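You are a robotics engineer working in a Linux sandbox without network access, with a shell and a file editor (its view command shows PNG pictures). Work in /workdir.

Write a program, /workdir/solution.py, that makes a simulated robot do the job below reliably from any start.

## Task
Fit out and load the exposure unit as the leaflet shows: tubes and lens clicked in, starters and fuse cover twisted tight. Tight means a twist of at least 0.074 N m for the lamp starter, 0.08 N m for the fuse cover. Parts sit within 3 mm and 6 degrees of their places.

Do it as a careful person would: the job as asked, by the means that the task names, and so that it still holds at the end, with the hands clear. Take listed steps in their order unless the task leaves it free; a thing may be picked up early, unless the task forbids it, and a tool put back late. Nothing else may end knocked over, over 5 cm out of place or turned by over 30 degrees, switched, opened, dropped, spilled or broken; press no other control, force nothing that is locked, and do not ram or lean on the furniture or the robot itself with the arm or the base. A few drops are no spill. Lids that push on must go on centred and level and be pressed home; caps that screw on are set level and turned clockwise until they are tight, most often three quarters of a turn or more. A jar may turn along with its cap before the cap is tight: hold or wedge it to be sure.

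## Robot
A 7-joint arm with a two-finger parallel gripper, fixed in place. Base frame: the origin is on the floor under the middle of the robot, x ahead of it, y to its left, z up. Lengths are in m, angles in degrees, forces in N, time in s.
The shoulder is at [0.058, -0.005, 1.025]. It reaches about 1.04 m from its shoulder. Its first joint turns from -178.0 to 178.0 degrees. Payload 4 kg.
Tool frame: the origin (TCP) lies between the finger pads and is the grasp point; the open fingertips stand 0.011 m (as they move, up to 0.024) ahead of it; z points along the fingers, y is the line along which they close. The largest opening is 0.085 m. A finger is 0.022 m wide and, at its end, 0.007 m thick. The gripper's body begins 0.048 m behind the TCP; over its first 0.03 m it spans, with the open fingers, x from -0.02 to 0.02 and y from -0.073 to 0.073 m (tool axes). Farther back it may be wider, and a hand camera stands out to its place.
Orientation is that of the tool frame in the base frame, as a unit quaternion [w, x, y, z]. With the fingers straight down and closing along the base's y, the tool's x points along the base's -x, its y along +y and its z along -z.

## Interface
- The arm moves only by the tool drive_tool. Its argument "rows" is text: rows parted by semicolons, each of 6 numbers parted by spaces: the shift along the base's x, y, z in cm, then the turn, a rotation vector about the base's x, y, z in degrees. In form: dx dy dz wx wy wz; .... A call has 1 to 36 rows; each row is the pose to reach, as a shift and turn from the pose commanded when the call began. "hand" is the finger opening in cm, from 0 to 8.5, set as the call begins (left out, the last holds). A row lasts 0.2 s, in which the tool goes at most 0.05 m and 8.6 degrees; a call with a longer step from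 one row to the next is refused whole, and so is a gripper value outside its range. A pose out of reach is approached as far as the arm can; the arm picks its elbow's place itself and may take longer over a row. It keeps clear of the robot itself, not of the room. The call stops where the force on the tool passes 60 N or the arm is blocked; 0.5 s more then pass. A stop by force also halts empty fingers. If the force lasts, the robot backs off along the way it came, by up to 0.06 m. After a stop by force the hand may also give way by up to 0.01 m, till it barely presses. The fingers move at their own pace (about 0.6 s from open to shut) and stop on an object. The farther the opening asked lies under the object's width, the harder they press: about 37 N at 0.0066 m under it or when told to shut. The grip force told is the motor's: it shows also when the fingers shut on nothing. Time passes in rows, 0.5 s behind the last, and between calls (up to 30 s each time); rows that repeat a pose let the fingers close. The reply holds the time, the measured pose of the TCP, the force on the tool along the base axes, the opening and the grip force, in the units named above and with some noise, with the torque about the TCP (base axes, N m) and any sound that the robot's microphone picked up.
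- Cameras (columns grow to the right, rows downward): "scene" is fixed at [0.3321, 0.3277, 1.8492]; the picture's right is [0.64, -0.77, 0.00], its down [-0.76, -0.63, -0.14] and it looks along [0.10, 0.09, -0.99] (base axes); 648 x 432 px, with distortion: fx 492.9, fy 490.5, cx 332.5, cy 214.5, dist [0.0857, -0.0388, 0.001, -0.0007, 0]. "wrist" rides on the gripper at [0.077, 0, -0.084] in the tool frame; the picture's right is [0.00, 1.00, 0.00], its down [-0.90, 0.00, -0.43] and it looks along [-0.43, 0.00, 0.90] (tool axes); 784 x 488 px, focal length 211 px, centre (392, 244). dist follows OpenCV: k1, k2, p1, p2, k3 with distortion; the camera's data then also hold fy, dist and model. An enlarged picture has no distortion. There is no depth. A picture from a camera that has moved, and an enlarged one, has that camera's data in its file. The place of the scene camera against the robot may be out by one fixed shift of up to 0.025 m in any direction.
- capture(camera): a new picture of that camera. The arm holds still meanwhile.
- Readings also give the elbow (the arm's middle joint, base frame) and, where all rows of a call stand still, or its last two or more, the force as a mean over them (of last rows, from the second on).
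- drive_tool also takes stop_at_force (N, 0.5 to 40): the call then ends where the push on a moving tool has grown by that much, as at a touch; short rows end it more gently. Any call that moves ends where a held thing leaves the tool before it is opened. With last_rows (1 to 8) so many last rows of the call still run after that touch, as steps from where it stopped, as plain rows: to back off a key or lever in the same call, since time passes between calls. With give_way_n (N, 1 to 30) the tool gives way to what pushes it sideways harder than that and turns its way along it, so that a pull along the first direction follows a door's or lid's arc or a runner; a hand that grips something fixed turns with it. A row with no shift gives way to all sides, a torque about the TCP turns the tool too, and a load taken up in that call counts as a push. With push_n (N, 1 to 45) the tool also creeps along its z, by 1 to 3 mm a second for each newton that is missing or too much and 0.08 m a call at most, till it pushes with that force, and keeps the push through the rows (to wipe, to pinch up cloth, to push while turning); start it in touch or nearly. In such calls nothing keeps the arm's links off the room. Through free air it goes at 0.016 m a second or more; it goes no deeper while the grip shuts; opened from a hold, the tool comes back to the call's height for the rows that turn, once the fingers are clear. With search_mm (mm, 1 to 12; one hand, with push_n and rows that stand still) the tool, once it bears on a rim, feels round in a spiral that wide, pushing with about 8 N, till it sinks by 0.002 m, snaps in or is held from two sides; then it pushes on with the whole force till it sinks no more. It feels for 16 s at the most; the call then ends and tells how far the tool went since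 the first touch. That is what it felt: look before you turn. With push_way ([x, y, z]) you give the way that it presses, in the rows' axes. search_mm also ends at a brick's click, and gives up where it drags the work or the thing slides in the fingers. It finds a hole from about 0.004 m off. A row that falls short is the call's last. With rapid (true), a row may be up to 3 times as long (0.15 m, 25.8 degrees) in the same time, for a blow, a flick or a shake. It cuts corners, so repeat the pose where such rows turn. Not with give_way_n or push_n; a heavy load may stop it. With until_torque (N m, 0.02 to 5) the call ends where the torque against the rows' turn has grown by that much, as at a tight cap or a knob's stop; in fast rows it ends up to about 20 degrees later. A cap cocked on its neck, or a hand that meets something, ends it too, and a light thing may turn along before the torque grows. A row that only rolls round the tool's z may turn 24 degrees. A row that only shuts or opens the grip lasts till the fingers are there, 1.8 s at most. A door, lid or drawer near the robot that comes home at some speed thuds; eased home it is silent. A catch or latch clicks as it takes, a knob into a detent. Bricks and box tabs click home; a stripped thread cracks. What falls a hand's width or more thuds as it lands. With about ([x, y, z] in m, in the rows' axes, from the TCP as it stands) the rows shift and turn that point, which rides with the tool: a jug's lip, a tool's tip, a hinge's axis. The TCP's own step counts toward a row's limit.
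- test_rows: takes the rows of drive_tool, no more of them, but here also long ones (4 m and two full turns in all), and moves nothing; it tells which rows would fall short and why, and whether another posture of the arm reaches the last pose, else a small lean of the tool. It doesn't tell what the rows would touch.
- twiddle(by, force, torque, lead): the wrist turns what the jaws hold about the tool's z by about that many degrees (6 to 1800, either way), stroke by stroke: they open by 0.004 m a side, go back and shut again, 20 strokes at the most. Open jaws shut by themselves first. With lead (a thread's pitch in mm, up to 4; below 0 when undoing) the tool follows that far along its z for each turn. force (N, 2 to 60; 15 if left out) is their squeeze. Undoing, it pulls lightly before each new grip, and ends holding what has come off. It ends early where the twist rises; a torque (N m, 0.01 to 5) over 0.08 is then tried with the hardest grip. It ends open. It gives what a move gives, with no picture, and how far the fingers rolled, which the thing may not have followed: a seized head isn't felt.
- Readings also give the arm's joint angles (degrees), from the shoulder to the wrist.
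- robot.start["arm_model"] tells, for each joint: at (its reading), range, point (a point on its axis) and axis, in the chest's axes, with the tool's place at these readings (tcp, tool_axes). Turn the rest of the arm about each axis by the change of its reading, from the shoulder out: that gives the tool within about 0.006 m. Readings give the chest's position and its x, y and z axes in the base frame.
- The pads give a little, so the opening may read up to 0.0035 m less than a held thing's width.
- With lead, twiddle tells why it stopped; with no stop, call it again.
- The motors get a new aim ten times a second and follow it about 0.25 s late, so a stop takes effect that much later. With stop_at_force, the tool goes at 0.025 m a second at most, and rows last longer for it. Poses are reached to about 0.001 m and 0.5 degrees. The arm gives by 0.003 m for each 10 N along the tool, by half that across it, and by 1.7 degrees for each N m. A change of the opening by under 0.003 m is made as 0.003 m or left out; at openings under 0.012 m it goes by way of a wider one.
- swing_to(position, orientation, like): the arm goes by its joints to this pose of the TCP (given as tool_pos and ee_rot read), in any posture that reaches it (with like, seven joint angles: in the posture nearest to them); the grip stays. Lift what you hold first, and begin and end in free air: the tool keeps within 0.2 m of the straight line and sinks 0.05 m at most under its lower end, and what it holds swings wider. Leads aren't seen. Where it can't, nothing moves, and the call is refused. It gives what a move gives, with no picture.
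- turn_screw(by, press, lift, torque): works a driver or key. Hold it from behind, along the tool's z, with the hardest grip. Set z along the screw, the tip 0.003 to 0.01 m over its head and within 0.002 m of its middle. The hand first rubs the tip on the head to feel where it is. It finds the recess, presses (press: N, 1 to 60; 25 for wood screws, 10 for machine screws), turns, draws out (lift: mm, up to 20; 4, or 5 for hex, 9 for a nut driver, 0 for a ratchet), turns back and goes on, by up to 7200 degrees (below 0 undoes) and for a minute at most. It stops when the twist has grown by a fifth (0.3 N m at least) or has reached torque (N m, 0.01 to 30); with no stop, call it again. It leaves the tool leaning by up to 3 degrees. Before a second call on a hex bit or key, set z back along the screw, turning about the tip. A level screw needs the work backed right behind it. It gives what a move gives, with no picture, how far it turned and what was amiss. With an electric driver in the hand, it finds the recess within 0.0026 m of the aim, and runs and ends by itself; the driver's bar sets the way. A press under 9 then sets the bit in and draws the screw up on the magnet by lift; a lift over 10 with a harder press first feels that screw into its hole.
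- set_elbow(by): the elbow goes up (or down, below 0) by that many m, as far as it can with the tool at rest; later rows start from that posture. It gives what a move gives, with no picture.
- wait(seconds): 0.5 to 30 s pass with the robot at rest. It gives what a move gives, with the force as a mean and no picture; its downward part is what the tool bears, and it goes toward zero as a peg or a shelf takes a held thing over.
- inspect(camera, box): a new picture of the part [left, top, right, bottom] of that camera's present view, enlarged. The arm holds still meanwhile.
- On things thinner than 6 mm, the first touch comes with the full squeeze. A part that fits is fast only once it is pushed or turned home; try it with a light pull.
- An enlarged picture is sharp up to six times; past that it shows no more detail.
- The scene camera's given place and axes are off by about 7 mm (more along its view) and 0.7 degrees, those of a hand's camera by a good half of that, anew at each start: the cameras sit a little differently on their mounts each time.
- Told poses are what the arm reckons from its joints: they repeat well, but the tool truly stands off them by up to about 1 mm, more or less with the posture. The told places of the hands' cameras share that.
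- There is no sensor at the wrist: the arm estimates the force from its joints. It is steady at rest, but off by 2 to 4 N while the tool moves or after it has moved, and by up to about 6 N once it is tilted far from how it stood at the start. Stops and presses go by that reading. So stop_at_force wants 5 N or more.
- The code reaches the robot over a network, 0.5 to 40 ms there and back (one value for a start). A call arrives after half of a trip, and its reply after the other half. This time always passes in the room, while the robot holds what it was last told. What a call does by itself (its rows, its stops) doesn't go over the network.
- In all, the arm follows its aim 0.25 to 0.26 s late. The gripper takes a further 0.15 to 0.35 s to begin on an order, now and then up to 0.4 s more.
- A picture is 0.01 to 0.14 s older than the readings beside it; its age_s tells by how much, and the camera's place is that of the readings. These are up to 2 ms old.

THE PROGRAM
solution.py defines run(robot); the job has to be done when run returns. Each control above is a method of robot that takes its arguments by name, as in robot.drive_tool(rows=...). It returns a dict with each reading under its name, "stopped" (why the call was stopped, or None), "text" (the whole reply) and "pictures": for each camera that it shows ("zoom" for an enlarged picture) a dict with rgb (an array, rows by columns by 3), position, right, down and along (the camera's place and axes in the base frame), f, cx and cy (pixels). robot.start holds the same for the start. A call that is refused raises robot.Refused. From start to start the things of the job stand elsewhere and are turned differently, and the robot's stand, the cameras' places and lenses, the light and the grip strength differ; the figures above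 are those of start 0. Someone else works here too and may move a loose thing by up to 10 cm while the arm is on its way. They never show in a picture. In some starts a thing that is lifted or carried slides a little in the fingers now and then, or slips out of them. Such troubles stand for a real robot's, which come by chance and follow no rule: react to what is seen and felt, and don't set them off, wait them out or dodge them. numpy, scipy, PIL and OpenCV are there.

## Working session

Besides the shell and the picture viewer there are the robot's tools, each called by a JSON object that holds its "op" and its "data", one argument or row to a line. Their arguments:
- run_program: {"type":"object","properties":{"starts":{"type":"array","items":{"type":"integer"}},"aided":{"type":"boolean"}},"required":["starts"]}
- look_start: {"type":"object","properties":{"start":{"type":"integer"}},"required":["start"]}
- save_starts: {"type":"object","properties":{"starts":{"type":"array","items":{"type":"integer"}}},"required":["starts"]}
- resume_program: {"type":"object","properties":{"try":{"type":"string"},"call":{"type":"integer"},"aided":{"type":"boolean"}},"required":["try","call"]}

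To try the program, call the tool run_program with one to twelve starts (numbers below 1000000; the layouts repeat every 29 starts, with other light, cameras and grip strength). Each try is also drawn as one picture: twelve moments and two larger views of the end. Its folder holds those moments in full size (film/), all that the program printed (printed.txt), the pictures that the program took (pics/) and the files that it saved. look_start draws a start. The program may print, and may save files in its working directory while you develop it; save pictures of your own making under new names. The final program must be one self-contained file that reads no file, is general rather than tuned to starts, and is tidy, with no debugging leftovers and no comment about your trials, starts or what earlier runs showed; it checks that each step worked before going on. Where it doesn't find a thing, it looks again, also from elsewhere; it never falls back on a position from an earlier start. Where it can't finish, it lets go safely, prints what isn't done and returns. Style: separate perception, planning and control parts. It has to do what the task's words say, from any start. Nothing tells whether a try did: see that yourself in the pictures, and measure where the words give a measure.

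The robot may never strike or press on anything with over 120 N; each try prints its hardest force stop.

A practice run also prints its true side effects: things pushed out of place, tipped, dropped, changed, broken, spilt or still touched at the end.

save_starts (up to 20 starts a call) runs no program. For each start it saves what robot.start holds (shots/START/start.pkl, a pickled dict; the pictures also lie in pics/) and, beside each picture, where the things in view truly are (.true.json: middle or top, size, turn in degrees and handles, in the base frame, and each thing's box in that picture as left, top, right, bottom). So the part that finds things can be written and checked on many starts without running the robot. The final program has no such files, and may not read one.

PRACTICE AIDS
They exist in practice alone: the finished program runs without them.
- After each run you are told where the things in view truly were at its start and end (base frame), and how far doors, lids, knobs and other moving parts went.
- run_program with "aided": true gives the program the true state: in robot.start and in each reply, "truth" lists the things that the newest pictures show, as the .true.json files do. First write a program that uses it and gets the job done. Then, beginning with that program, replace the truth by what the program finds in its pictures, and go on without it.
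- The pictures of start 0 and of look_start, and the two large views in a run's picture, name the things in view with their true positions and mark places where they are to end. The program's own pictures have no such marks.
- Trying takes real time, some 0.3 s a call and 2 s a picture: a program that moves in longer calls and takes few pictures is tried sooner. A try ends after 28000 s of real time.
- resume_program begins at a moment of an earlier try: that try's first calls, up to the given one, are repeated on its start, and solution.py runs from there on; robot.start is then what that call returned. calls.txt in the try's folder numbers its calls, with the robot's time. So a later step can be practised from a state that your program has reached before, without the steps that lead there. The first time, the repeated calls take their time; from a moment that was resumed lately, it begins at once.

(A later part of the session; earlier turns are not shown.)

{"op": "run_program", "data": {
  "starts": [2,3,13,16,17,21,23,25,27,28],
  "aided": true
}}

```text
start 2: the program ran to its end; ended at 1103 s after 642 calls; force stops 0; side effects: none; picture: runs/021_start2/film.png
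truly, at the start (base frame, m): ring weight middle [0.183, 0.491, 0.76], turned -58.0 degrees; ring weight middle [0.077, 0.602, 0.756], turned 49.0 degrees; cartridge fuse middle [0.234, 0.537, 0.771], turned -152.0 degrees; glass top middle [0.328, 0.632, 0.768], turned -45.0 degrees; coated screen middle [0.811, 0.23, 0.765], turned 40.0 degrees; pressure pad middle [0.728, 0.019, 0.789], turned 44.0 degrees; lamp tube middle [0.376, 0.369, 0.764], turned -45.0 degrees; lamp tube middle [0.496, 0.249, 0.764], turned -45.0 degrees; lamp tube middle [0.343, 0.336, 0.764], turned -45.0 degrees; lamp tube middle [0.463, 0.215, 0.764], turned -45.0 degrees; lamp starter middle [0.632, 0.116, 0.763], turned 33.0 degrees; lamp starter middle [0.657, 0.172, 0.763], turned 80.0 degrees; lamp starter middle [0.55, 0.054, 0.75], turned -128.0 degrees; lamp starter middle [0.619, 0.052, 0.763], turned 120.0 degrees; fuse cover middle [0.222, 0.395, 0.753], turned 140.0 degrees; pilot lens middle [0.274, 0.49, 0.762], turned 66.0 degrees
truly, at the end (base frame, m): ring weight middle [0.5, 0.444, 0.842], turned -102.0 degrees; ring weight middle [0.5, 0.445, 0.858], turned 16.0 degrees; glass top middle [0.499, 0.444, 0.808], turned -45.0 degrees; coated screen middle [0.498, 0.444, 0.816], turned 45.0 degrees; pressure pad middle [0.5, 0.445, 0.843], turned 45.0 degrees; lamp starter middle [0.645, 0.333, 0.817], turned 13.0 degrees; lamp starter middle [0.68, 0.368, 0.817], turned -166.0 degrees; lamp starter middle [0.609, 0.368, 0.817], turned 87.0 degrees; lamp starter middle [0.645, 0.404, 0.817], turned -40.0 degrees; fuse cover middle [0.56, 0.312, 0.83], turned -120.0 degrees; pilot lens middle [0.577, 0.26, 0.81], turned 159.0 degrees; lamp case middle [0.535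, 0.407, 0.788], turned -45.0 degrees; lamp board middle [0.503, 0.376, 0.753], turned -45.0 degrees; exposure leaflet middle [0.701, 0.583, 0.873], turned -46.0 degrees
fitted 16 calls 643 pics 189 cpu 72 |

start 3: the program ran to its end; ended at 1014 s after 594 calls; force stops 0; side effects: none; picture: runs/021_start3/film.png
truly, at the start (base frame, m): ring weight middle [0.051, 0.577, 0.756], turned -47.0 degrees; ring weight middle [0.121, 0.622, 0.76], turned 129.0 degrees; cartridge fuse middle [0.18, 0.745, 0.771], turned -137.0 degrees; glass top middle [0.293, 0.668, 0.768], turned -45.0 degrees; coated screen middle [0.722, 0.262, 0.765], turned -45.0 degrees; pressure pad middle [0.653, 0.047, 0.789], turned 157.0 degrees; lamp tube middle [0.341, 0.404, 0.764], turned -45.0 degrees; lamp tube middle [0.461, 0.284, 0.764], turned -45.0 degrees; lamp tube middle [0.307, 0.371, 0.764], turned -45.0 degrees; lamp tube middle [0.428, 0.251, 0.764], turned -45.0 degrees; lamp starter middle [0.584, 0.253, 0.763], turned 44.0 degrees; lamp starter middle [0.499, 0.188, 0.763], turned 130.0 degrees; lamp starter middle [0.762, 0.135, 0.763], turned 44.0 degrees; lamp starter middle [0.525, 0.146, 0.763], turned -35.0 degrees; fuse cover middle [0.229, 0.462, 0.767], turned -45.0 degrees; pilot lens middle [0.189, 0.504, 0.762], turned 117.0 degrees
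truly, at the end (base frame, m): ring weight middle [0.464, 0.48, 0.858], turned 45.0 degrees; ring weight middle [0.465, 0.48, 0.842], turned 25.0 degrees; glass top middle [0.463, 0.48, 0.808], turned -45.0 degrees; coated screen middle [0.465, 0.481, 0.816], turned 45.0 degrees; pressure pad middle [0.465, 0.48, 0.843], turned 135.0 degrees; lamp starter middle [0.645, 0.404, 0.817], turned 172.0 degrees; lamp starter middle [0.609, 0.369, 0.817], turned -19.0 degrees; lamp starter middle [0.609, 0.439, 0.817], turned 134.0 degrees; lamp starter middle [0.574, 0.404, 0.817], turned 6.0 degrees; fuse cover middle [0.525, 0.348, 0.83], turned 88.0 degrees; pilot lens middle [0.542, 0.295, 0.81], turned 56.0 degrees; lamp case middle [0.5, 0.443, 0.788], turned -45.0 degrees; lamp board middle [0.468, 0.411, 0.753], turned -45.0 degrees; exposure leaflet middle [0.684, 0.627, 0.873], turned -46.0 degrees
fitted 16 calls 595 pics 174 cpu 69 |

start 13: the program ran to its end; ended at 1981 s after 1242 calls; force stops 0; side effects: none; picture: runs/021_start13/film.png
truly, at the start (base frame, m): ring weight middle [0.301, 0.447, 0.76], turned 19.0 degrees; ring weight middle [0.228, 0.583, 0.76], turned -170.0 degrees; cartridge fuse middle [0.376, 0.448, 0.771], turned -82.0 degrees; glass top middle [0.434, 0.597, 0.768], turned -45.0 degrees; coated screen middle [0.907, 0.183, 0.765], turned -138.0 degrees; pressure pad middle [0.769, -0.006, 0.789], turned 134.0 degrees; lamp tube middle [0.482, 0.333, 0.764], turned -45.0 degrees; lamp tube middle [0.602, 0.213, 0.764], turned -45.0 degrees; lamp tube middle [0.449, 0.3, 0.764], turned -45.0 degrees; lamp tube middle [0.569, 0.18, 0.764], turned -45.0 degrees; lamp starter middle [0.778, 0.231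, 0.762], turned 52.0 degrees; lamp starter middle [0.617, 0.048, 0.751], turned 4.0 degrees; lamp starter middle [0.704, 0.178, 0.763], turned 68.0 degrees; lamp starter middle [0.769, 0.142, 0.763], turned 33.0 degrees; fuse cover middle [0.389, 0.379, 0.767], turned -152.0 degrees; pilot lens middle [0.197, 0.527, 0.762], turned 130.0 degrees
truly, at the end (base frame, m): ring weight middle [0.604, 0.409, 0.842], turned -70.0 degrees; ring weight middle [0.605, 0.41, 0.858], turned 114.0 degrees; glass top middle [0.605, 0.409, 0.808], turned -45.0 degrees; coated screen middle [0.606, 0.409, 0.816], turned -45.0 degrees; pressure pad middle [0.604, 0.409, 0.843], turned 136.0 degrees; lamp starter middle [0.751, 0.299, 0.817], turned -172.0 degrees; lamp starter middle [0.715, 0.334, 0.817], turned 32.0 degrees; lamp starter middle [0.786, 0.334, 0.817], turned -40.0 degrees; lamp starter middle [0.75, 0.369, 0.817], turned 136.0 degrees; fuse cover middle [0.666, 0.277, 0.83], turned -45.0 degrees; pilot lens middle [0.683, 0.225, 0.81], turned 60.0 degrees; lamp case middle [0.641, 0.372, 0.788], turned -45.0 degrees; lamp board middle [0.609, 0.34, 0.753], turned -45.0 degrees; exposure leaflet middle [0.799, 0.588, 0.873], turned -47.0 degrees
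fitted 16 calls 1243 pics 375 cpu 124 | #79 there is no way to press the lamp tube; #125 there is no way to press the lamp tube; #173 there is no way to press the lamp tube; #220 there is no way to press the lamp tube; #267 there is no way to press the lamp tube; #314 there is no way to press the lamp tube; #361 there is no way to press the lamp tube; #408 there is no way to press the lamp tube; #455 there is no way to press the lamp tube; #504 there is no way to press the lamp tube; #549 there is no way to press the lamp tube; #596 there is no way to press the lamp tube; #643 there is no way to press the lamp tube

start 16: the program ran to its end; ended at 946 s after 549 calls; force stops 0; side effects: none; picture: runs/021_start16/film.png
truly, at the start (base frame, m): ring weight middle [0.104, 0.517, 0.76], turned 66.0 degrees; ring weight middle [0.035, 0.566, 0.76], turned 0.0 degrees; cartridge fuse middle [0.113, 0.686, 0.771], turned -114.0 degrees; glass top middle [0.257, 0.632, 0.768], turned -45.0 degrees; coated screen middle [0.687, 0.227, 0.765], turned -45.0 degrees; pressure pad middle [0.696, -0.019, 0.787], turned 168.0 degrees; lamp tube middle [0.305, 0.369, 0.764], turned -45.0 degrees; lamp tube middle [0.425, 0.249, 0.764], turned -45.0 degrees; lamp tube middle [0.272, 0.336, 0.764], turned -45.0 degrees; lamp tube middle [0.392, 0.215, 0.764], turned -45.0 degrees; lamp starter middle [0.503, 0.149, 0.763], turned 49.0 degrees; lamp starter middle [0.561, 0.14, 0.769], turned -45.0 degrees; lamp starter middle [0.515, 0.106, 0.763], turned 8.0 degrees; lamp starter middle [0.424, 0.115, 0.75], turned -136.0 degrees; fuse cover middle [0.194, 0.427, 0.767], turned -45.0 degrees; pilot lens middle [0.146, 0.472, 0.762], turned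 125.0 degrees
truly, at the end (base frame, m): ring weight middle [0.428, 0.446, 0.858], turned 127.0 degrees; ring weight middle [0.428, 0.446, 0.842], turned -149.0 degrees; glass top middle [0.428, 0.445, 0.808], turned -45.0 degrees; coated screen middle [0.429, 0.448, 0.816], turned 45.0 degrees; pressure pad middle [0.428, 0.445, 0.843], turned -45.0 degrees; lamp starter middle [0.538, 0.369, 0.817], turned -70.0 degrees; lamp starter middle [0.609, 0.368, 0.817], turned -56.0 degrees; lamp starter middle [0.573, 0.333, 0.817], turned -20.0 degrees; lamp starter middle [0.574, 0.404, 0.817], turned -64.0 degrees; fuse cover middle [0.489, 0.312, 0.83], turned -137.0 degrees; pilot lens middle [0.505, 0.26, 0.81], turned 137.0 degrees; lamp case middle [0.464, 0.408, 0.788], turned -45.0 degrees; lamp board middle [0.432, 0.376, 0.753], turned -45.0 degrees; exposure leaflet middle [0.721, 0.527, 0.873], turned -38.0 degrees
fitted 16 calls 550 pics 165 cpu 72 |

start 17: the program ran to its end; ended at 1386 s after 861 calls; force stops 0; side effects: none; picture: runs/021_start17/film.png
truly, at the start (base frame, m): ring weight middle [0.561, 0.335, 0.76], turned -90.0 degrees; ring weight middle [0.557, 0.434, 0.76], turned -105.0 degrees; cartridge fuse middle [0.683, 0.196, 0.771], turned -97.0 degrees; glass top middle [0.729, 0.315, 0.768], turned -90.0 degrees; coated screen middle [0.746, -0.275, 0.765], turned -90.0 degrees; pressure pad middle [0.553, -0.452, 0.788], turned -115.0 degrees; lamp tube middle [0.577, 0.095, 0.764], turned -90.0 degrees; lamp tube middle [0.577, -0.075, 0.764], turned -90.0 degrees; lamp tube middle [0.53, 0.095, 0.764], turned -90.0 degrees; lamp tube middle [0.53, -0.075, 0.764], turned -90.0 degrees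; lamp starter middle [0.482, -0.167, 0.751], turned -180.0 degrees; lamp starter middle [0.61, -0.233, 0.762], turned -91.0 degrees; lamp starter middle [0.541, -0.195, 0.769], turned -90.0 degrees; lamp starter middle [0.559, -0.288, 0.763], turned -167.0 degrees; fuse cover middle [0.557, 0.219, 0.767], turned -109.0 degrees; pilot lens middle [0.561, 0.272, 0.762], turned -90.0 degrees
truly, at the end (base frame, m): ring weight middle [0.718, 0.063, 0.858], turned -1.0 degrees; ring weight middle [0.718, 0.061, 0.842], turned -135.0 degrees; glass top middle [0.716, 0.062, 0.808], turned -90.0 degrees; coated screen middle [0.717, 0.062, 0.816], turned 0.0 degrees; pressure pad middle [0.718, 0.062, 0.843], turned -90.0 degrees; lamp starter middle [0.741, -0.12, 0.817], turned 137.0 degrees; lamp starter middle [0.791, -0.12, 0.817], turned 1.0 degrees; lamp starter middle [0.791, -0.07, 0.817], turned -43.0 degrees; lamp starter middle [0.741, -0.07, 0.817], turned -126.0 degrees; fuse cover middle [0.666, -0.075, 0.83], turned 15.0 degrees; pilot lens middle [0.641, -0.124, 0.81], turned 38.0 degrees; lamp case middle [0.716, 0.01, 0.788], turned -90.0 degrees; lamp board middle [0.671, 0.01, 0.753], turned -90.0 degrees; exposure leaflet middle [0.974, -0.078, 0.873], turned -87.0 degrees
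fitted 16 calls 862 pics 267 cpu 88 | #74 there is no way to press the lamp tube; #119 there is no way to press the lamp tube; #162 there is no way to press the lamp tube; #208 there is no way to press the lamp tube; #253 there is no way to press the lamp tube; #298 there is no way to press the lamp tube; #385 the lamp tube sits askew in the fingers

start 21: the program ran to its end; ended at 1089 s after 633 calls; force stops 0; side effects: none; picture: runs/021_start21/film.png
truly, at the start (base frame, m): ring weight middle [0.526, 0.359, 0.76], turned -25.0 degrees; ring weight middle [0.556, 0.469, 0.757], turned 9.0 degrees; cartridge fuse middle [0.47, 0.207, 0.771], turned 55.0 degrees; glass top middle [0.679, 0.315, 0.768], turned -90.0 degrees; coated screen middle [0.696, -0.275, 0.765], turned -90.0 degrees; pressure pad middle [0.499, -0.38, 0.789], turned 0.0 degrees; lamp tube middle [0.527, 0.095, 0.764], turned -90.0 degrees; lamp tube middle [0.527, -0.075, 0.764], turned -90.0 degrees; lamp tube middle [0.48, 0.095, 0.764], turned -90.0 degrees; lamp tube middle [0.48, -0.075, 0.764], turned -90.0 degrees; lamp starter middle [0.631, -0.387, 0.763], turned 10.0 degrees; lamp starter middle [0.546, -0.248, 0.769], turned -90.0 degrees; lamp starter middle [0.619, -0.169, 0.763], turned -4.0 degrees; lamp starter middle [0.478, -0.261, 0.763], turned 3.0 degrees; fuse cover middle [0.643, 0.448, 0.767], turned -20.0 degrees; pilot lens middle [0.676, 0.191, 0.762], turned 101.0 degrees
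truly, at the end (base frame, m): ring weight middle [0.668, 0.06, 0.842], turned -88.0 degrees; ring weight middle [0.667, 0.06, 0.858], turned -64.0 degrees; glass top middle [0.667, 0.062, 0.808], turned -90.0 degrees; coated screen middle [0.668, 0.06, 0.816], turned 0.0 degrees; pressure pad middle [0.667, 0.06, 0.843], turned 0.0 degrees; lamp starter middle [0.691, -0.12, 0.817], turned 73.0 degrees; lamp starter middle [0.741, -0.12, 0.817], turned -28.0 degrees; lamp starter middle [0.741, -0.07, 0.817], turned 154.0 degrees; lamp starter middle [0.691, -0.07, 0.817], turned -50.0 degrees; fuse cover middle [0.616, -0.075, 0.83], turned -60.0 degrees; pilot lens middle [0.591, -0.124, 0.81], turned 34.0 degrees; lamp case middle [0.666, 0.01, 0.788], turned -90.0 degrees; lamp board middle [0.621, 0.01, 0.753], turned -90.0 degrees; exposure leaflet middle [0.92, -0.051, 0.873], turned -93.0 degrees
fitted 16 calls 634 pics 192 cpu 83 | #426 the pilot lens has moved

start 23: the program ran to its end; ended at 1028 s after 594 calls; force stops 0; side effects: none; picture: runs/021_start23/film.png
truly, at the start (base frame, m): ring weight middle [0.119, 0.447, 0.758], turned 48.0 degrees; ring weight middle [0.0, 0.559, 0.757], turned -70.0 degrees; cartridge fuse middle [0.128, 0.583, 0.771], turned 122.0 degrees; glass top middle [0.257, 0.632, 0.768], turned -45.0 degrees; coated screen middle [0.753, 0.255, 0.765], turned -136.0 degrees; pressure pad middle [0.566, 0.045, 0.789], turned 43.0 degrees; lamp tube middle [0.305, 0.369, 0.764], turned -45.0 degrees; lamp tube middle [0.425, 0.249, 0.764], turned -45.0 degrees; lamp tube middle [0.272, 0.336, 0.764], turned -45.0 degrees; lamp tube middle [0.392, 0.215, 0.764], turned -45.0 degrees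; lamp starter middle [0.556, 0.168, 0.762], turned 65.0 degrees; lamp starter middle [0.716, 0.09, 0.762], turned -7.0 degrees; lamp starter middle [0.456, 0.125, 0.763], turned -20.0 degrees; lamp starter middle [0.731, -0.007, 0.751], turned -9.0 degrees; fuse cover middle [0.184, 0.393, 0.767], turned 102.0 degrees; pilot lens middle [0.077, 0.741, 0.75], turned 42.0 degrees
truly, at the end (base frame, m): ring weight middle [0.428, 0.445, 0.858], turned -87.0 degrees; ring weight middle [0.428, 0.444, 0.842], turned -72.0 degrees; glass top middle [0.428, 0.445, 0.808], turned -45.0 degrees; coated screen middle [0.428, 0.443, 0.816], turned -135.0 degrees; pressure pad middle [0.429, 0.444, 0.843], turned 45.0 degrees; lamp starter middle [0.538, 0.368, 0.817], turned 137.0 degrees; lamp starter middle [0.609, 0.368, 0.817], turned -50.0 degrees; lamp starter middle [0.574, 0.404, 0.817], turned -109.0 degrees; lamp starter middle [0.574, 0.333, 0.817], turned 116.0 degrees; fuse cover middle [0.489, 0.312, 0.83], turned -165.0 degrees; pilot lens middle [0.506, 0.26, 0.81], turned -121.0 degrees; lamp case middle [0.464, 0.407, 0.788], turned -45.0 degrees; lamp board middle [0.432, 0.376, 0.753], turned -45.0 degrees; exposure leaflet middle [0.585, 0.652, 0.873], turned -51.0 degrees
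fitted 16 calls 595 pics 180 cpu 70 |

start 25: the program ran to its end; ended at 1154 s after 664 calls; force stops 0; side effects: none; picture: runs/021_start25/film.png
truly, at the start (base frame, m): ring weight middle [0.181, 0.453, 0.757], turned -72.0 degrees; ring weight middle [0.057, 0.613, 0.76], turned -42.0 degrees; cartridge fuse middle [0.221, 0.494, 0.771], turned -150.0 degrees; glass top middle [0.293, 0.668, 0.768], turned -45.0 degrees; coated screen middle [0.722, 0.262, 0.765], turned -45.0 degrees; pressure pad middle [0.716, 0.005, 0.787], turned -68.0 degrees; lamp tube middle [0.33, 0.413, 0.764], turned 135.0 degrees; lamp tube middle [0.461, 0.284, 0.764], turned -45.0 degrees; lamp tube middle [0.307, 0.371, 0.764], turned -45.0 degrees; lamp tube middle [0.428, 0.251, 0.764], turned -45.0 degrees; lamp starter middle [0.783, 0.137, 0.763], turned 144.0 degrees; lamp starter middle [0.59, 0.1, 0.763], turned -96.0 degrees; lamp starter middle [0.554, 0.233, 0.763], turned 131.0 degrees; lamp starter middle [0.511, 0.148, 0.763], turned -143.0 degrees; fuse cover middle [0.17, 0.724, 0.767], turned 46.0 degrees; pilot lens middle [0.062, 0.708, 0.75], turned 168.0 degrees
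truly, at the end (base frame, m): ring weight middle [0.464, 0.478, 0.858], turned -180.0 degrees; ring weight middle [0.464, 0.478, 0.842], turned -76.0 degrees; glass top middle [0.462, 0.479, 0.808], turned -45.0 degrees; coated screen middle [0.466, 0.479, 0.816], turned 45.0 degrees; pressure pad middle [0.465, 0.478, 0.843], turned 45.0 degrees; lamp starter middle [0.609, 0.439, 0.817], turned 164.0 degrees; lamp starter middle [0.644, 0.403, 0.817], turned -168.0 degrees; lamp starter middle [0.573, 0.404, 0.817], turned 175.0 degrees; lamp starter middle [0.609, 0.368, 0.817], turned 150.0 degrees; fuse cover middle [0.524, 0.347, 0.83], turned -1.0 degrees; pilot lens middle [0.541, 0.295, 0.81], turned -28.0 degrees; lamp case middle [0.499, 0.443, 0.788], turned -45.0 degrees; lamp board middle [0.467, 0.411, 0.753], turned -45.0 degrees; exposure leaflet middle [0.661, 0.641, 0.873], turned -40.0 degrees
fitted 16 calls 665 pics 198 cpu 75 | #379 the lamp starter has moved

start 27: the program ran to its end; ended at 1063 s after 609 calls; force stops 0; side effects: none; picture: runs/021_start27/film.png
truly, at the start (base frame, m): ring weight middle [0.144, 0.414, 0.756], turned -125.0 degrees; ring weight middle [0.092, 0.464, 0.756], turned -39.0 degrees; cartridge fuse middle [0.252, 0.31, 0.759], turned -22.0 degrees; glass top middle [0.328, 0.561, 0.768], turned -45.0 degrees; coated screen middle [0.757, 0.156, 0.765], turned -45.0 degrees; pressure pad middle [0.702, -0.049, 0.789], turned -68.0 degrees; lamp tube middle [0.376, 0.298, 0.764], turned -45.0 degrees; lamp tube middle [0.496, 0.178, 0.764], turned -45.0 degrees; lamp tube middle [0.343, 0.265, 0.764], turned -45.0 degrees; lamp tube middle [0.463, 0.145, 0.764], turned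 -45.0 degrees; lamp starter middle [0.547, -0.007, 0.751], turned -126.0 degrees; lamp starter middle [0.795, 0.009, 0.763], turned -12.0 degrees; lamp starter middle [0.653, 0.091, 0.763], turned -13.0 degrees; lamp starter middle [0.588, 0.091, 0.763], turned 144.0 degrees; fuse cover middle [0.408, 0.466, 0.767], turned -134.0 degrees; pilot lens middle [0.173, 0.497, 0.762], turned -160.0 degrees
truly, at the end (base frame, m): ring weight middle [0.498, 0.375, 0.858], turned 103.0 degrees; ring weight middle [0.499, 0.373, 0.842], turned -8.0 degrees; glass top middle [0.498, 0.373, 0.808], turned -45.0 degrees; coated screen middle [0.497, 0.374, 0.816], turned -46.0 degrees; pressure pad middle [0.498, 0.374, 0.843], turned -46.0 degrees; lamp starter middle [0.609, 0.297, 0.817], turned 38.0 degrees; lamp starter middle [0.644, 0.262, 0.817], turned 157.0 degrees; lamp starter middle [0.644, 0.333, 0.817], turned -116.0 degrees; lamp starter middle [0.68, 0.297, 0.817], turned -61.0 degrees; fuse cover middle [0.559, 0.241, 0.83], turned 135.0 degrees; pilot lens middle [0.576, 0.189, 0.81], turned 60.0 degrees; lamp case middle [0.535, 0.336, 0.788], turned -45.0 degrees; lamp board middle [0.503, 0.305, 0.753], turned -45.0 degrees; exposure leaflet middle [0.747, 0.5, 0.873], turned -37.0 degrees
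fitted 16 calls 610 pics 181 cpu 74 |

start 28: the program ran to its end; ended at 1032 s after 607 calls; force stops 0; side effects: none; picture: runs/021_start28/film.png
truly, at the start (base frame, m): ring weight middle [0.188, 0.547, 0.76], turned -151.0 degrees; ring weight middle [0.087, 0.651, 0.76], turned -87.0 degrees; cartridge fuse middle [0.139, 0.688, 0.771], turned -146.0 degrees; glass top middle [0.293, 0.668, 0.768], turned -45.0 degrees; coated screen middle [0.781, 0.26, 0.765], turned 119.0 degrees; pressure pad middle [0.687, 0.058, 0.789], turned -37.0 degrees; lamp tube middle [0.341, 0.404, 0.764], turned -45.0 degrees; lamp tube middle [0.461, 0.284, 0.764], turned -45.0 degrees; lamp tube middle [0.307, 0.371, 0.764], turned -45.0 degrees; lamp tube middle [0.428, 0.251, 0.764], turned -45.0 degrees; lamp starter middle [0.599, 0.101, 0.762], turned 54.0 degrees; lamp starter middle [0.597, 0.175, 0.769], turned -45.0 degrees; lamp starter middle [0.526, 0.197, 0.762], turned -40.0 degrees; lamp starter middle [0.458, 0.163, 0.75], turned -125.0 degrees; fuse cover middle [0.214, 0.442, 0.767], turned -31.0 degrees; pilot lens middle [0.05, 0.6, 0.762], turned -120.0 degrees
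truly, at the end (base frame, m): ring weight middle [0.465, 0.481, 0.858], turned -166.0 degrees; ring weight middle [0.465, 0.48, 0.842], turned -146.0 degrees; glass top middle [0.463, 0.479, 0.808], turned -45.0 degrees; coated screen middle [0.463, 0.48, 0.816], turned -135.0 degrees; pressure pad middle [0.465, 0.48, 0.843], turned -45.0 degrees; lamp starter middle [0.609, 0.369, 0.817], turned 176.0 degrees; lamp starter middle [0.644, 0.404, 0.817], turned -10.0 degrees; lamp starter middle [0.609, 0.439, 0.817], turned -173.0 degrees; lamp starter middle [0.574, 0.404, 0.817], turned 34.0 degrees; fuse cover middle [0.524, 0.348, 0.83], turned -60.0 degrees; pilot lens middle [0.541, 0.295, 0.81], turned -88.0 degrees; lamp case middle [0.499, 0.443, 0.788], turned -45.0 degrees; lamp board middle [0.467, 0.411, 0.753], turned -45.0 degrees; exposure leaflet middle [0.676, 0.624, 0.873], turned -50.0 degrees
fitted 16 calls 608 pics 181 cpu 73 | #230 the lamp starter has moved
```

```bash
cd /workdir; ls; ls src dev tmp | head -150; wc -l src/*.py
```

```text
dev
pics
runs
shots
solution.py
src
start0
tmp
dev:
L
ba.py
build.py
dbg.py
ds.py
fake.py
fitdim.py
lib0.py
lib1.py
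meas.py
mkres.py
p1.py
p2.py
p3.py
p4.py
p5.py
p6.py
p7.py
r5.sh
t1.py
t10.py
t11.py
t12.py
t13.py
t14.py
t15.py
t2.py
t3.py
t4.py
t5.py
t6.py
t7.py
t8.py
t9.py
u1.py
u2.py
u3.py
u4.py
u5.py
u6.py
u7.py
u8.py
v.py
x1.py
x2.py
xr.py

src:
a_geometry.py
b_models.py
c_perception.py
d_planning.py
e_control.py
f_handling.py

tmp:
a.png
b.png
b1.py
ba8.pkl
cal.pkl
cal58.pkl
cal59.pkl
cal60.pkl
cal61.pkl
cal62.pkl
cal63.pkl
cal64.pkl
cal65.pkl
cal66.pkl
cal67.pkl
cal68.pkl
cal69.pkl
col.pkl
e.py
e1.py
e30.py
e31.py
e32.py
e33.py
e34.py
ed.py
gt.pkl
h.py
lay.py
m.png
m2.png
mont.py
o1
o2
sheet.png
sheet.py
t0.py
tab.py
u3a.txt
u3b.txt
   268 src/a_geometry.py
   176 src/b_models.py
   503 src/c_perception.py
   498 src/d_planning.py
   285 src/e_control.py
   308 src/f_handling.py
  2038 total
```

```bash
cd /workdir; cat src/f_handling.py
```

```text
class Fitter(Scout):
    """Picks up the parts and fits them."""

    def __init__(self, robot):
        super().__init__(robot)
        self.last_pick = self.taken_from = None

    def pick(self, move):
        arm, thing, width = self.arm, move.thing, GRIPS[move.thing.kind].width
        tool = self.last_pick = move.start @ move.grip
        self.travel(tool @ shift(-STAND_OFF * Z), widest_opening(tool, width, self.world.obstacles(thing)))
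        view = self.photograph(outline_of(thing.kind, thing.pose, 12))
        pose, score = follow_up(thing.kind, thing.pose, view, self.world.blockers(thing))
        NOTE('stand-off', step_between(thing.pose, pose), score) #DBG
        if score < LIKELY:
            raise Setback(f'the {thing.kind.name} has moved')
        tool, thing.pose = pose @ inverse(thing.pose) @ tool, pose
        arm.slide(tool @ shift(-(STAND_OFF - 8) * Z))
        if arm.feel(tool) > 2.5:
            raise Setback(f'something is in the way to the {thing.kind.name}')
        arm.set_hand(0)
        if abs(arm.opening - width) > 3.5:
            raise Setback(f'the fingers did not close on the {thing.kind.name}')
        self.held, self.taken_from = thing, thing.pose
        self.grip = move.grip @ shift(place(inverse(tool) @ arm.tool) * [1, 0, 1])
        self.check_grip()

    def line_up(self, move, is_near):
        """Measures how the part sits in the fingers and where it has to go. Returns the part's goal."""
        world, thing = self.world, self.held
        points = [outline_of(thing.kind, pose, 14) for pose in (thing.pose, move.goal)]
        shows_unit = move.seat and not is_near and not thing.kind.square
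        if shows_unit:
            points.append(apply(world.bench, grid([-110, 210], [-110, 110], [PANEL])))
        view = self.photograph(np.vstack(points))
        pose, score = in_hand(thing.kind, thing.pose, self.arm.tool, view, world.blockers(thing))
        NOTE('in hand', step_between(inverse(self.grip), inverse(self.arm.tool) @ pose), score, Thing(thing.kind, pose)) #DBG
        if score > LIKELY + 0.05:
            thing.pose, self.grip = pose, inverse(pose) @ self.arm.tool
        elif is_near and move.seat:
            raise Setback(f'the {thing.kind.name} sits askew in the fingers')
        if shows_unit:
            old = world.bench #DBG
            world.shift_bench(track_unit(world.bench, [view], world.parts()))
            NOTE('unit', step_between(old, world.bench)[[0, 1, 5]], support(UNIT, world.bench, [view], world.parts())[0]) #DBG
        target = seat_seen(move.seat, world, [view]) if move.seat else move.goal
        NOTE('seat', step_between(move.goal, target)[:3]) #DBG
        return nearest_likeness(thing.kind, target, thing.pose)

    def bring(self, move):
        """Carries the part to just over its goal. Returns the tool's pose for the part at the goal."""
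        for _ in range(3):
            depth, goal = move.seat.depth if move.seat else 0, move.goal
            for is_near in (False, True):
                self.travel(shift(Z * (depth + HOVER + (0 if is_near else 25))) @ goal @ self.grip)
                goal = self.line_up(move, is_near)
                planned = self.arm.tool @ inverse(move.grip)
                if length(step_between(planned, nearest_likeness(self.held.kind, self.held.pose, planned))) > 6:
                    break
            else:
                self.arm.slide(shift(Z * (depth + 4)) @ goal @ self.grip, 5)
                return goal @ self.grip
            move = Planner(self.world, self.held, self.grip).move_to(goal, move.seat)
            if move is None:
                break
        raise Setback(f'the {self.held.kind.name} has slid in the fingers')

    def insert(self, seat, tool):
        """Lowers the part into its seat, feeling round for it if it catches on the rim."""
        arm, tool = self.arm, shift(Z * seat.slack) @ tool
        beyond = 0 if seat.slack else 10 if seat.kind.square else 5
        left = arm.feel(shift(-Z * beyond) @ tool) - beyond
        NOTE('felt', left, step_between(tool, arm.tool)) #DBG
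        if left > seat.stroke + 3 and not (seat.kind.square or arm.clicked):
            arm.follow([arm.aim], push_n=8, push_way=[0, 0, -1], search_mm=3)
            tool = shift((place(arm.tool) - place(tool)) * [1, 1, 0]) @ tool
            left = arm.feel(shift(-Z * beyond) @ tool) - beyond
            NOTE('searched', left) #DBG
        self.check_grip()
        if left > (15 if seat.kind.square else seat.stroke + 3) and not arm.clicked:
            raise Setback(f'the {seat.kind.name} does not go in')

    def press_gripped(self, seat):
        """Presses harder and harder, yielding to sideways forces, until the part clicks or would slide in the fingers."""
        arm, start, unloaded = self.arm, self.arm.tool, self.arm.force
        for _ in range(10):
            if arm.clicked or arm.force[2] > GRIPPED_PUSH or start[2, 3] - arm.tool[2, 3] > seat.stroke + 2:
                break
            arm.slide(shift((arm.force - unloaded) * [0.3, 0.3, 0] - 2.5 * Z) @ arm.aim, 1.5)
        arm.slide(arm.tool, 5)

    def touch(self, thing, tool):
        """Sets the shut finger tips on top of a part."""
        self.travel(shift(Z * 20) @ tool, 0)
        if abs(self.arm.feel(shift(-4 * Z) @ tool) - 4) > 3.5:
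            raise Setback(f'the {thing.kind.name} is not under the fingers')

    def press_down(self, thing):
        """Presses a part that rests on its seat with the shut finger tips, until it clicks or can take no more."""
        tool = Planner(self.world, thing).pressing()
        if tool is None:
            raise Setback(f'there is no way to press the {thing.kind.name}')
        self.touch(thing, tool)
        self.arm.push([25, 32, 39, HARDEST_PUSH, HARDEST_PUSH])
        self.arm.set_hand(60)

    def tighten(self, seat):
        """Turns the part clockwise, stroke by stroke, until the fingers slip round it. Tells whether they do."""
        arm, width, turned = self.arm, GRIPS[seat.kind].width, 0
        obstacles, centre = self.world.obstacles(self.held), place(self.held.pose)
        for _ in range(20):
            wanted = max(seat.turn - turned, 0) + 60
            ahead, back = twist_range(arm.aim, centre, width, obstacles)
            if ahead < min(wanted, ahead + back - 20):
                back = min(back, wanted - ahead + 10)
                arm.set_hand(width + 8)
                arm.follow(twist(arm.aim, centre, -back, 0))
                ahead += back
            arm.set_hand(0)
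            self.check_grip()
            stroke, torques = min(ahead, wanted), []
            turned += stroke
            poses = twist(arm.aim, centre, stroke, seat.pitch * (turned < seat.turn + 90))
            for batch in [poses[:-3]] + [[pose] for pose in poses[-3:]] if turned > seat.turn else [poses]:
                if not arm.follow(batch):
                    return False
                torques.append(arm.torque[2])
            arm.set_hand(width + 8)
            NOTE('turned', turned, ahead, back, np.array(torques), np.mean(torques) - arm.torque[2]) #DBG
            if turned > seat.turn + 20 and np.mean(torques) - arm.torque[2] > seat.torque:
                return True
            if turned > seat.turn + 400:
                break
        return False

    def release(self):
        arm = self.arm
        width = GRIPS[self.held.kind].width if self.held else arm.opening
        if self.held:
            self.held.pose, self.held = arm.tool @ inverse(self.grip), None
        arm.set_hand(max(arm.opening, width + 9))
        arm.slide(eased(arm.aim @ shift(-STAND_OFF * Z)))

    def confirm(self, thing, seat):
        """Tells whether the part that was let go is seen in its seat; in doubt it takes a closer look."""
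        view = self.photograph(outline_of(thing.kind, thing.pose, 14))
        pose, score = follow_up(thing.kind, nearest_likeness(thing.kind, self.world.bench @ seat.pose, thing.pose), view,
                                self.world.blockers(thing))
        NOTE('confirm', Thing(thing.kind, pose, score), seat.miss(self.world.bench, pose)) #DBG
        if score > SURE - 0.05 and seat.miss(self.world.bench, pose) < 0.8:
            thing.pose = pose
        else:
            self.examine(thing)
        return seat.miss(self.world.bench, thing.pose) < 1

    def choose(self, seat):
        """The part to take for a seat: one that is already there, else the handiest."""
        if not self.world.loose(seat.kind):
            self.search(seat.kind)
        things = self.world.loose(seat.kind)
        if not things:
            raise Failure(f'no {seat.kind.name} was found')
        nearest = min(things, key=lambda thing: seat.miss(self.world.bench, thing.pose))
        move = cheapest(Planner(self.world, thing).toward(seat) for thing in things)
        return move.thing if move and seat.miss(self.world.bench, nearest.pose) > 8 else nearest

    def stage(self, move):
        """Sets a part down on a free spot."""
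        self.pick(move)
        self.arm.feel(shift(-3 * Z) @ self.bring(move))
        self.release()

    def roll(self, thing, tool, stroke):
        """Rolls a lying part along under the finger tips."""
        arm = self.arm
        self.touch(thing, tool)
        arm.slide(shift(stroke - 1.5 * Z) @ arm.aim, 1.5)
        arm.slide(shift(Z * 25) @ arm.aim, 3)
        thing.pose = shift(stroke / 2) @ thing.pose

    def make_room(self, thing, seat):
        """Rolls a part out of a nook, or takes away the neighbour that hems it in."""
        planner = Planner(self.world, thing)
        other = planner.hindrance(seat)
        if other:
            self.examine(other)
            move = Planner(self.world, other).aside(90)
            NOTE('clearing', move) #DBG
            if move:
                return self.stage(move)
        roll = planner.way_out(seat)
        rolling = roll is not None and planner.rolling(roll)
        NOTE('rolling', roll, rolling and rolling[1]) #DBG
        if not rolling:
            raise Setback(f'there is no way to take the {thing.kind.name}')
        self.roll(thing, *rolling)

    def fit(self, move):
        """Puts a part into its seat and makes it fast. One that twice takes the hardest press in silence is home already."""
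        arm, thing, seat = self.arm, move.thing, move.seat
        arm.clicked = False
        if seat.torque and seat.holds(self.world.bench, thing.pose):
            move.start = nearest_likeness(thing.kind, thing.pose, move.goal)
            self.pick(move)
        else:
            self.pick(move)
            self.insert(seat, self.bring(move))
        if seat.clicks:
            self.press_gripped(seat)
        is_fast = self.tighten(seat) if seat.torque else True
        self.release()
        if seat.clicks and not arm.clicked:
            self.examine(thing)
            if seat.holds(self.world.bench, thing.pose):
                self.press_down(thing)
                thing.hard_presses += 1
            is_fast = arm.clicked or thing.hard_presses > 1
        thing.fitted = is_fast and self.confirm(thing, seat)

    def handle(self, thing, seat):
        """Makes one move with a part: into its seat or to where it can be gripped better."""
        if thing.kind.square:
            self.check_unit()
        self.examine(thing)
        move = Planner(self.world, thing).toward(seat)
        NOTE(move) #DBG
        if move is None:
            self.make_room(thing, seat)
        elif move.seat is None:
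            self.stage(move)
        else:
            self.fit(move)

    def let_go(self):
        """Puts down what the hand holds, on a free spot or back where it was if it can, and gets clear."""
        arm = self.arm
        if self.held:
            arm.feel(shift(30 * Z) @ arm.aim, 10)
            planner = Planner(self.world, self.held, self.grip)
            moves = [planner.aside(), planner.move_to(self.taken_from)]
            move = next(filter(None, moves[::-1] if self.held.kind.square else moves), None)
            if move:
                self.travel(shift(Z * 30) @ move.goal @ self.grip)
            arm.feel(shift(-Z * (45 if move else 250)) @ arm.aim)
        if self.held or arm.tool[2, 3] < self.world.bench[2, 3] + 130:
            self.release()

    def recover(self):
        """Empties the hand and looks at the unit and at the place of the trouble."""
        trouble = place(self.arm.tool)
        self.let_go()
        self.check_unit()
        self.survey_round(trouble)

    def fill(self, seat):
        """Tries until a part is fitted in the seat."""
        thing, trouble, troubled = None, Setback(f'the {seat.kind.name} does not stay in its place'), False
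        for _ in range(14):
            try:
                self.last_pick = None
                if troubled:
                    self.recover()
                troubled = False
                thing = thing if thing in self.world.things else self.choose(seat)
                self.handle(thing, seat)
                if thing.fitted:
                    return
            except (Setback, self.robot.Refused) as setback:
                NOTE('SETBACK', setback) #DBG
                trouble, troubled = setback, True
                self.world.failed_picks += [self.last_pick] * (self.last_pick is not None)
        raise trouble

    def withdraw(self):
        """Empties the hand and lifts it clear of the work."""
        arm = self.arm
        for _ in range(3):
            if self.held:
                with contextlib.suppress(Setback, self.robot.Refused):
                    self.let_go()
        if self.world:
            arm.slide(eased(shift(Z * max(self.world.bench[2, 3] + 280 - arm.aim[2, 3], 0)) @ arm.aim), 25)


def persist(step, robot):
    """Does a step, and up to twice more if it meets with a setback."""
    for _ in range(2):
        with contextlib.suppress(Setback, robot.Refused):
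            return step()
    return step()


def run(robot):
    fitter, to_do = Fitter(robot), list(SEATS)
    _S['w'] = fitter #DBG
    try:
        for step in (fitter.find_bench, fitter.calibrate, fitter.take_stock):
            persist(step, robot)
        while to_do:
            NOTE('SEAT', to_do[0].kind.name, SEATS.index(to_do[0])) #DBG
            fitter.fill(to_do[0])
            to_do.pop(0)
    except (Failure, robot.Refused) as trouble:
        print(f'Stopped: {trouble}. Not fitted:', ', '.join(seat.kind.name for seat in to_do))
    finally:
        fitter.withdraw()
```

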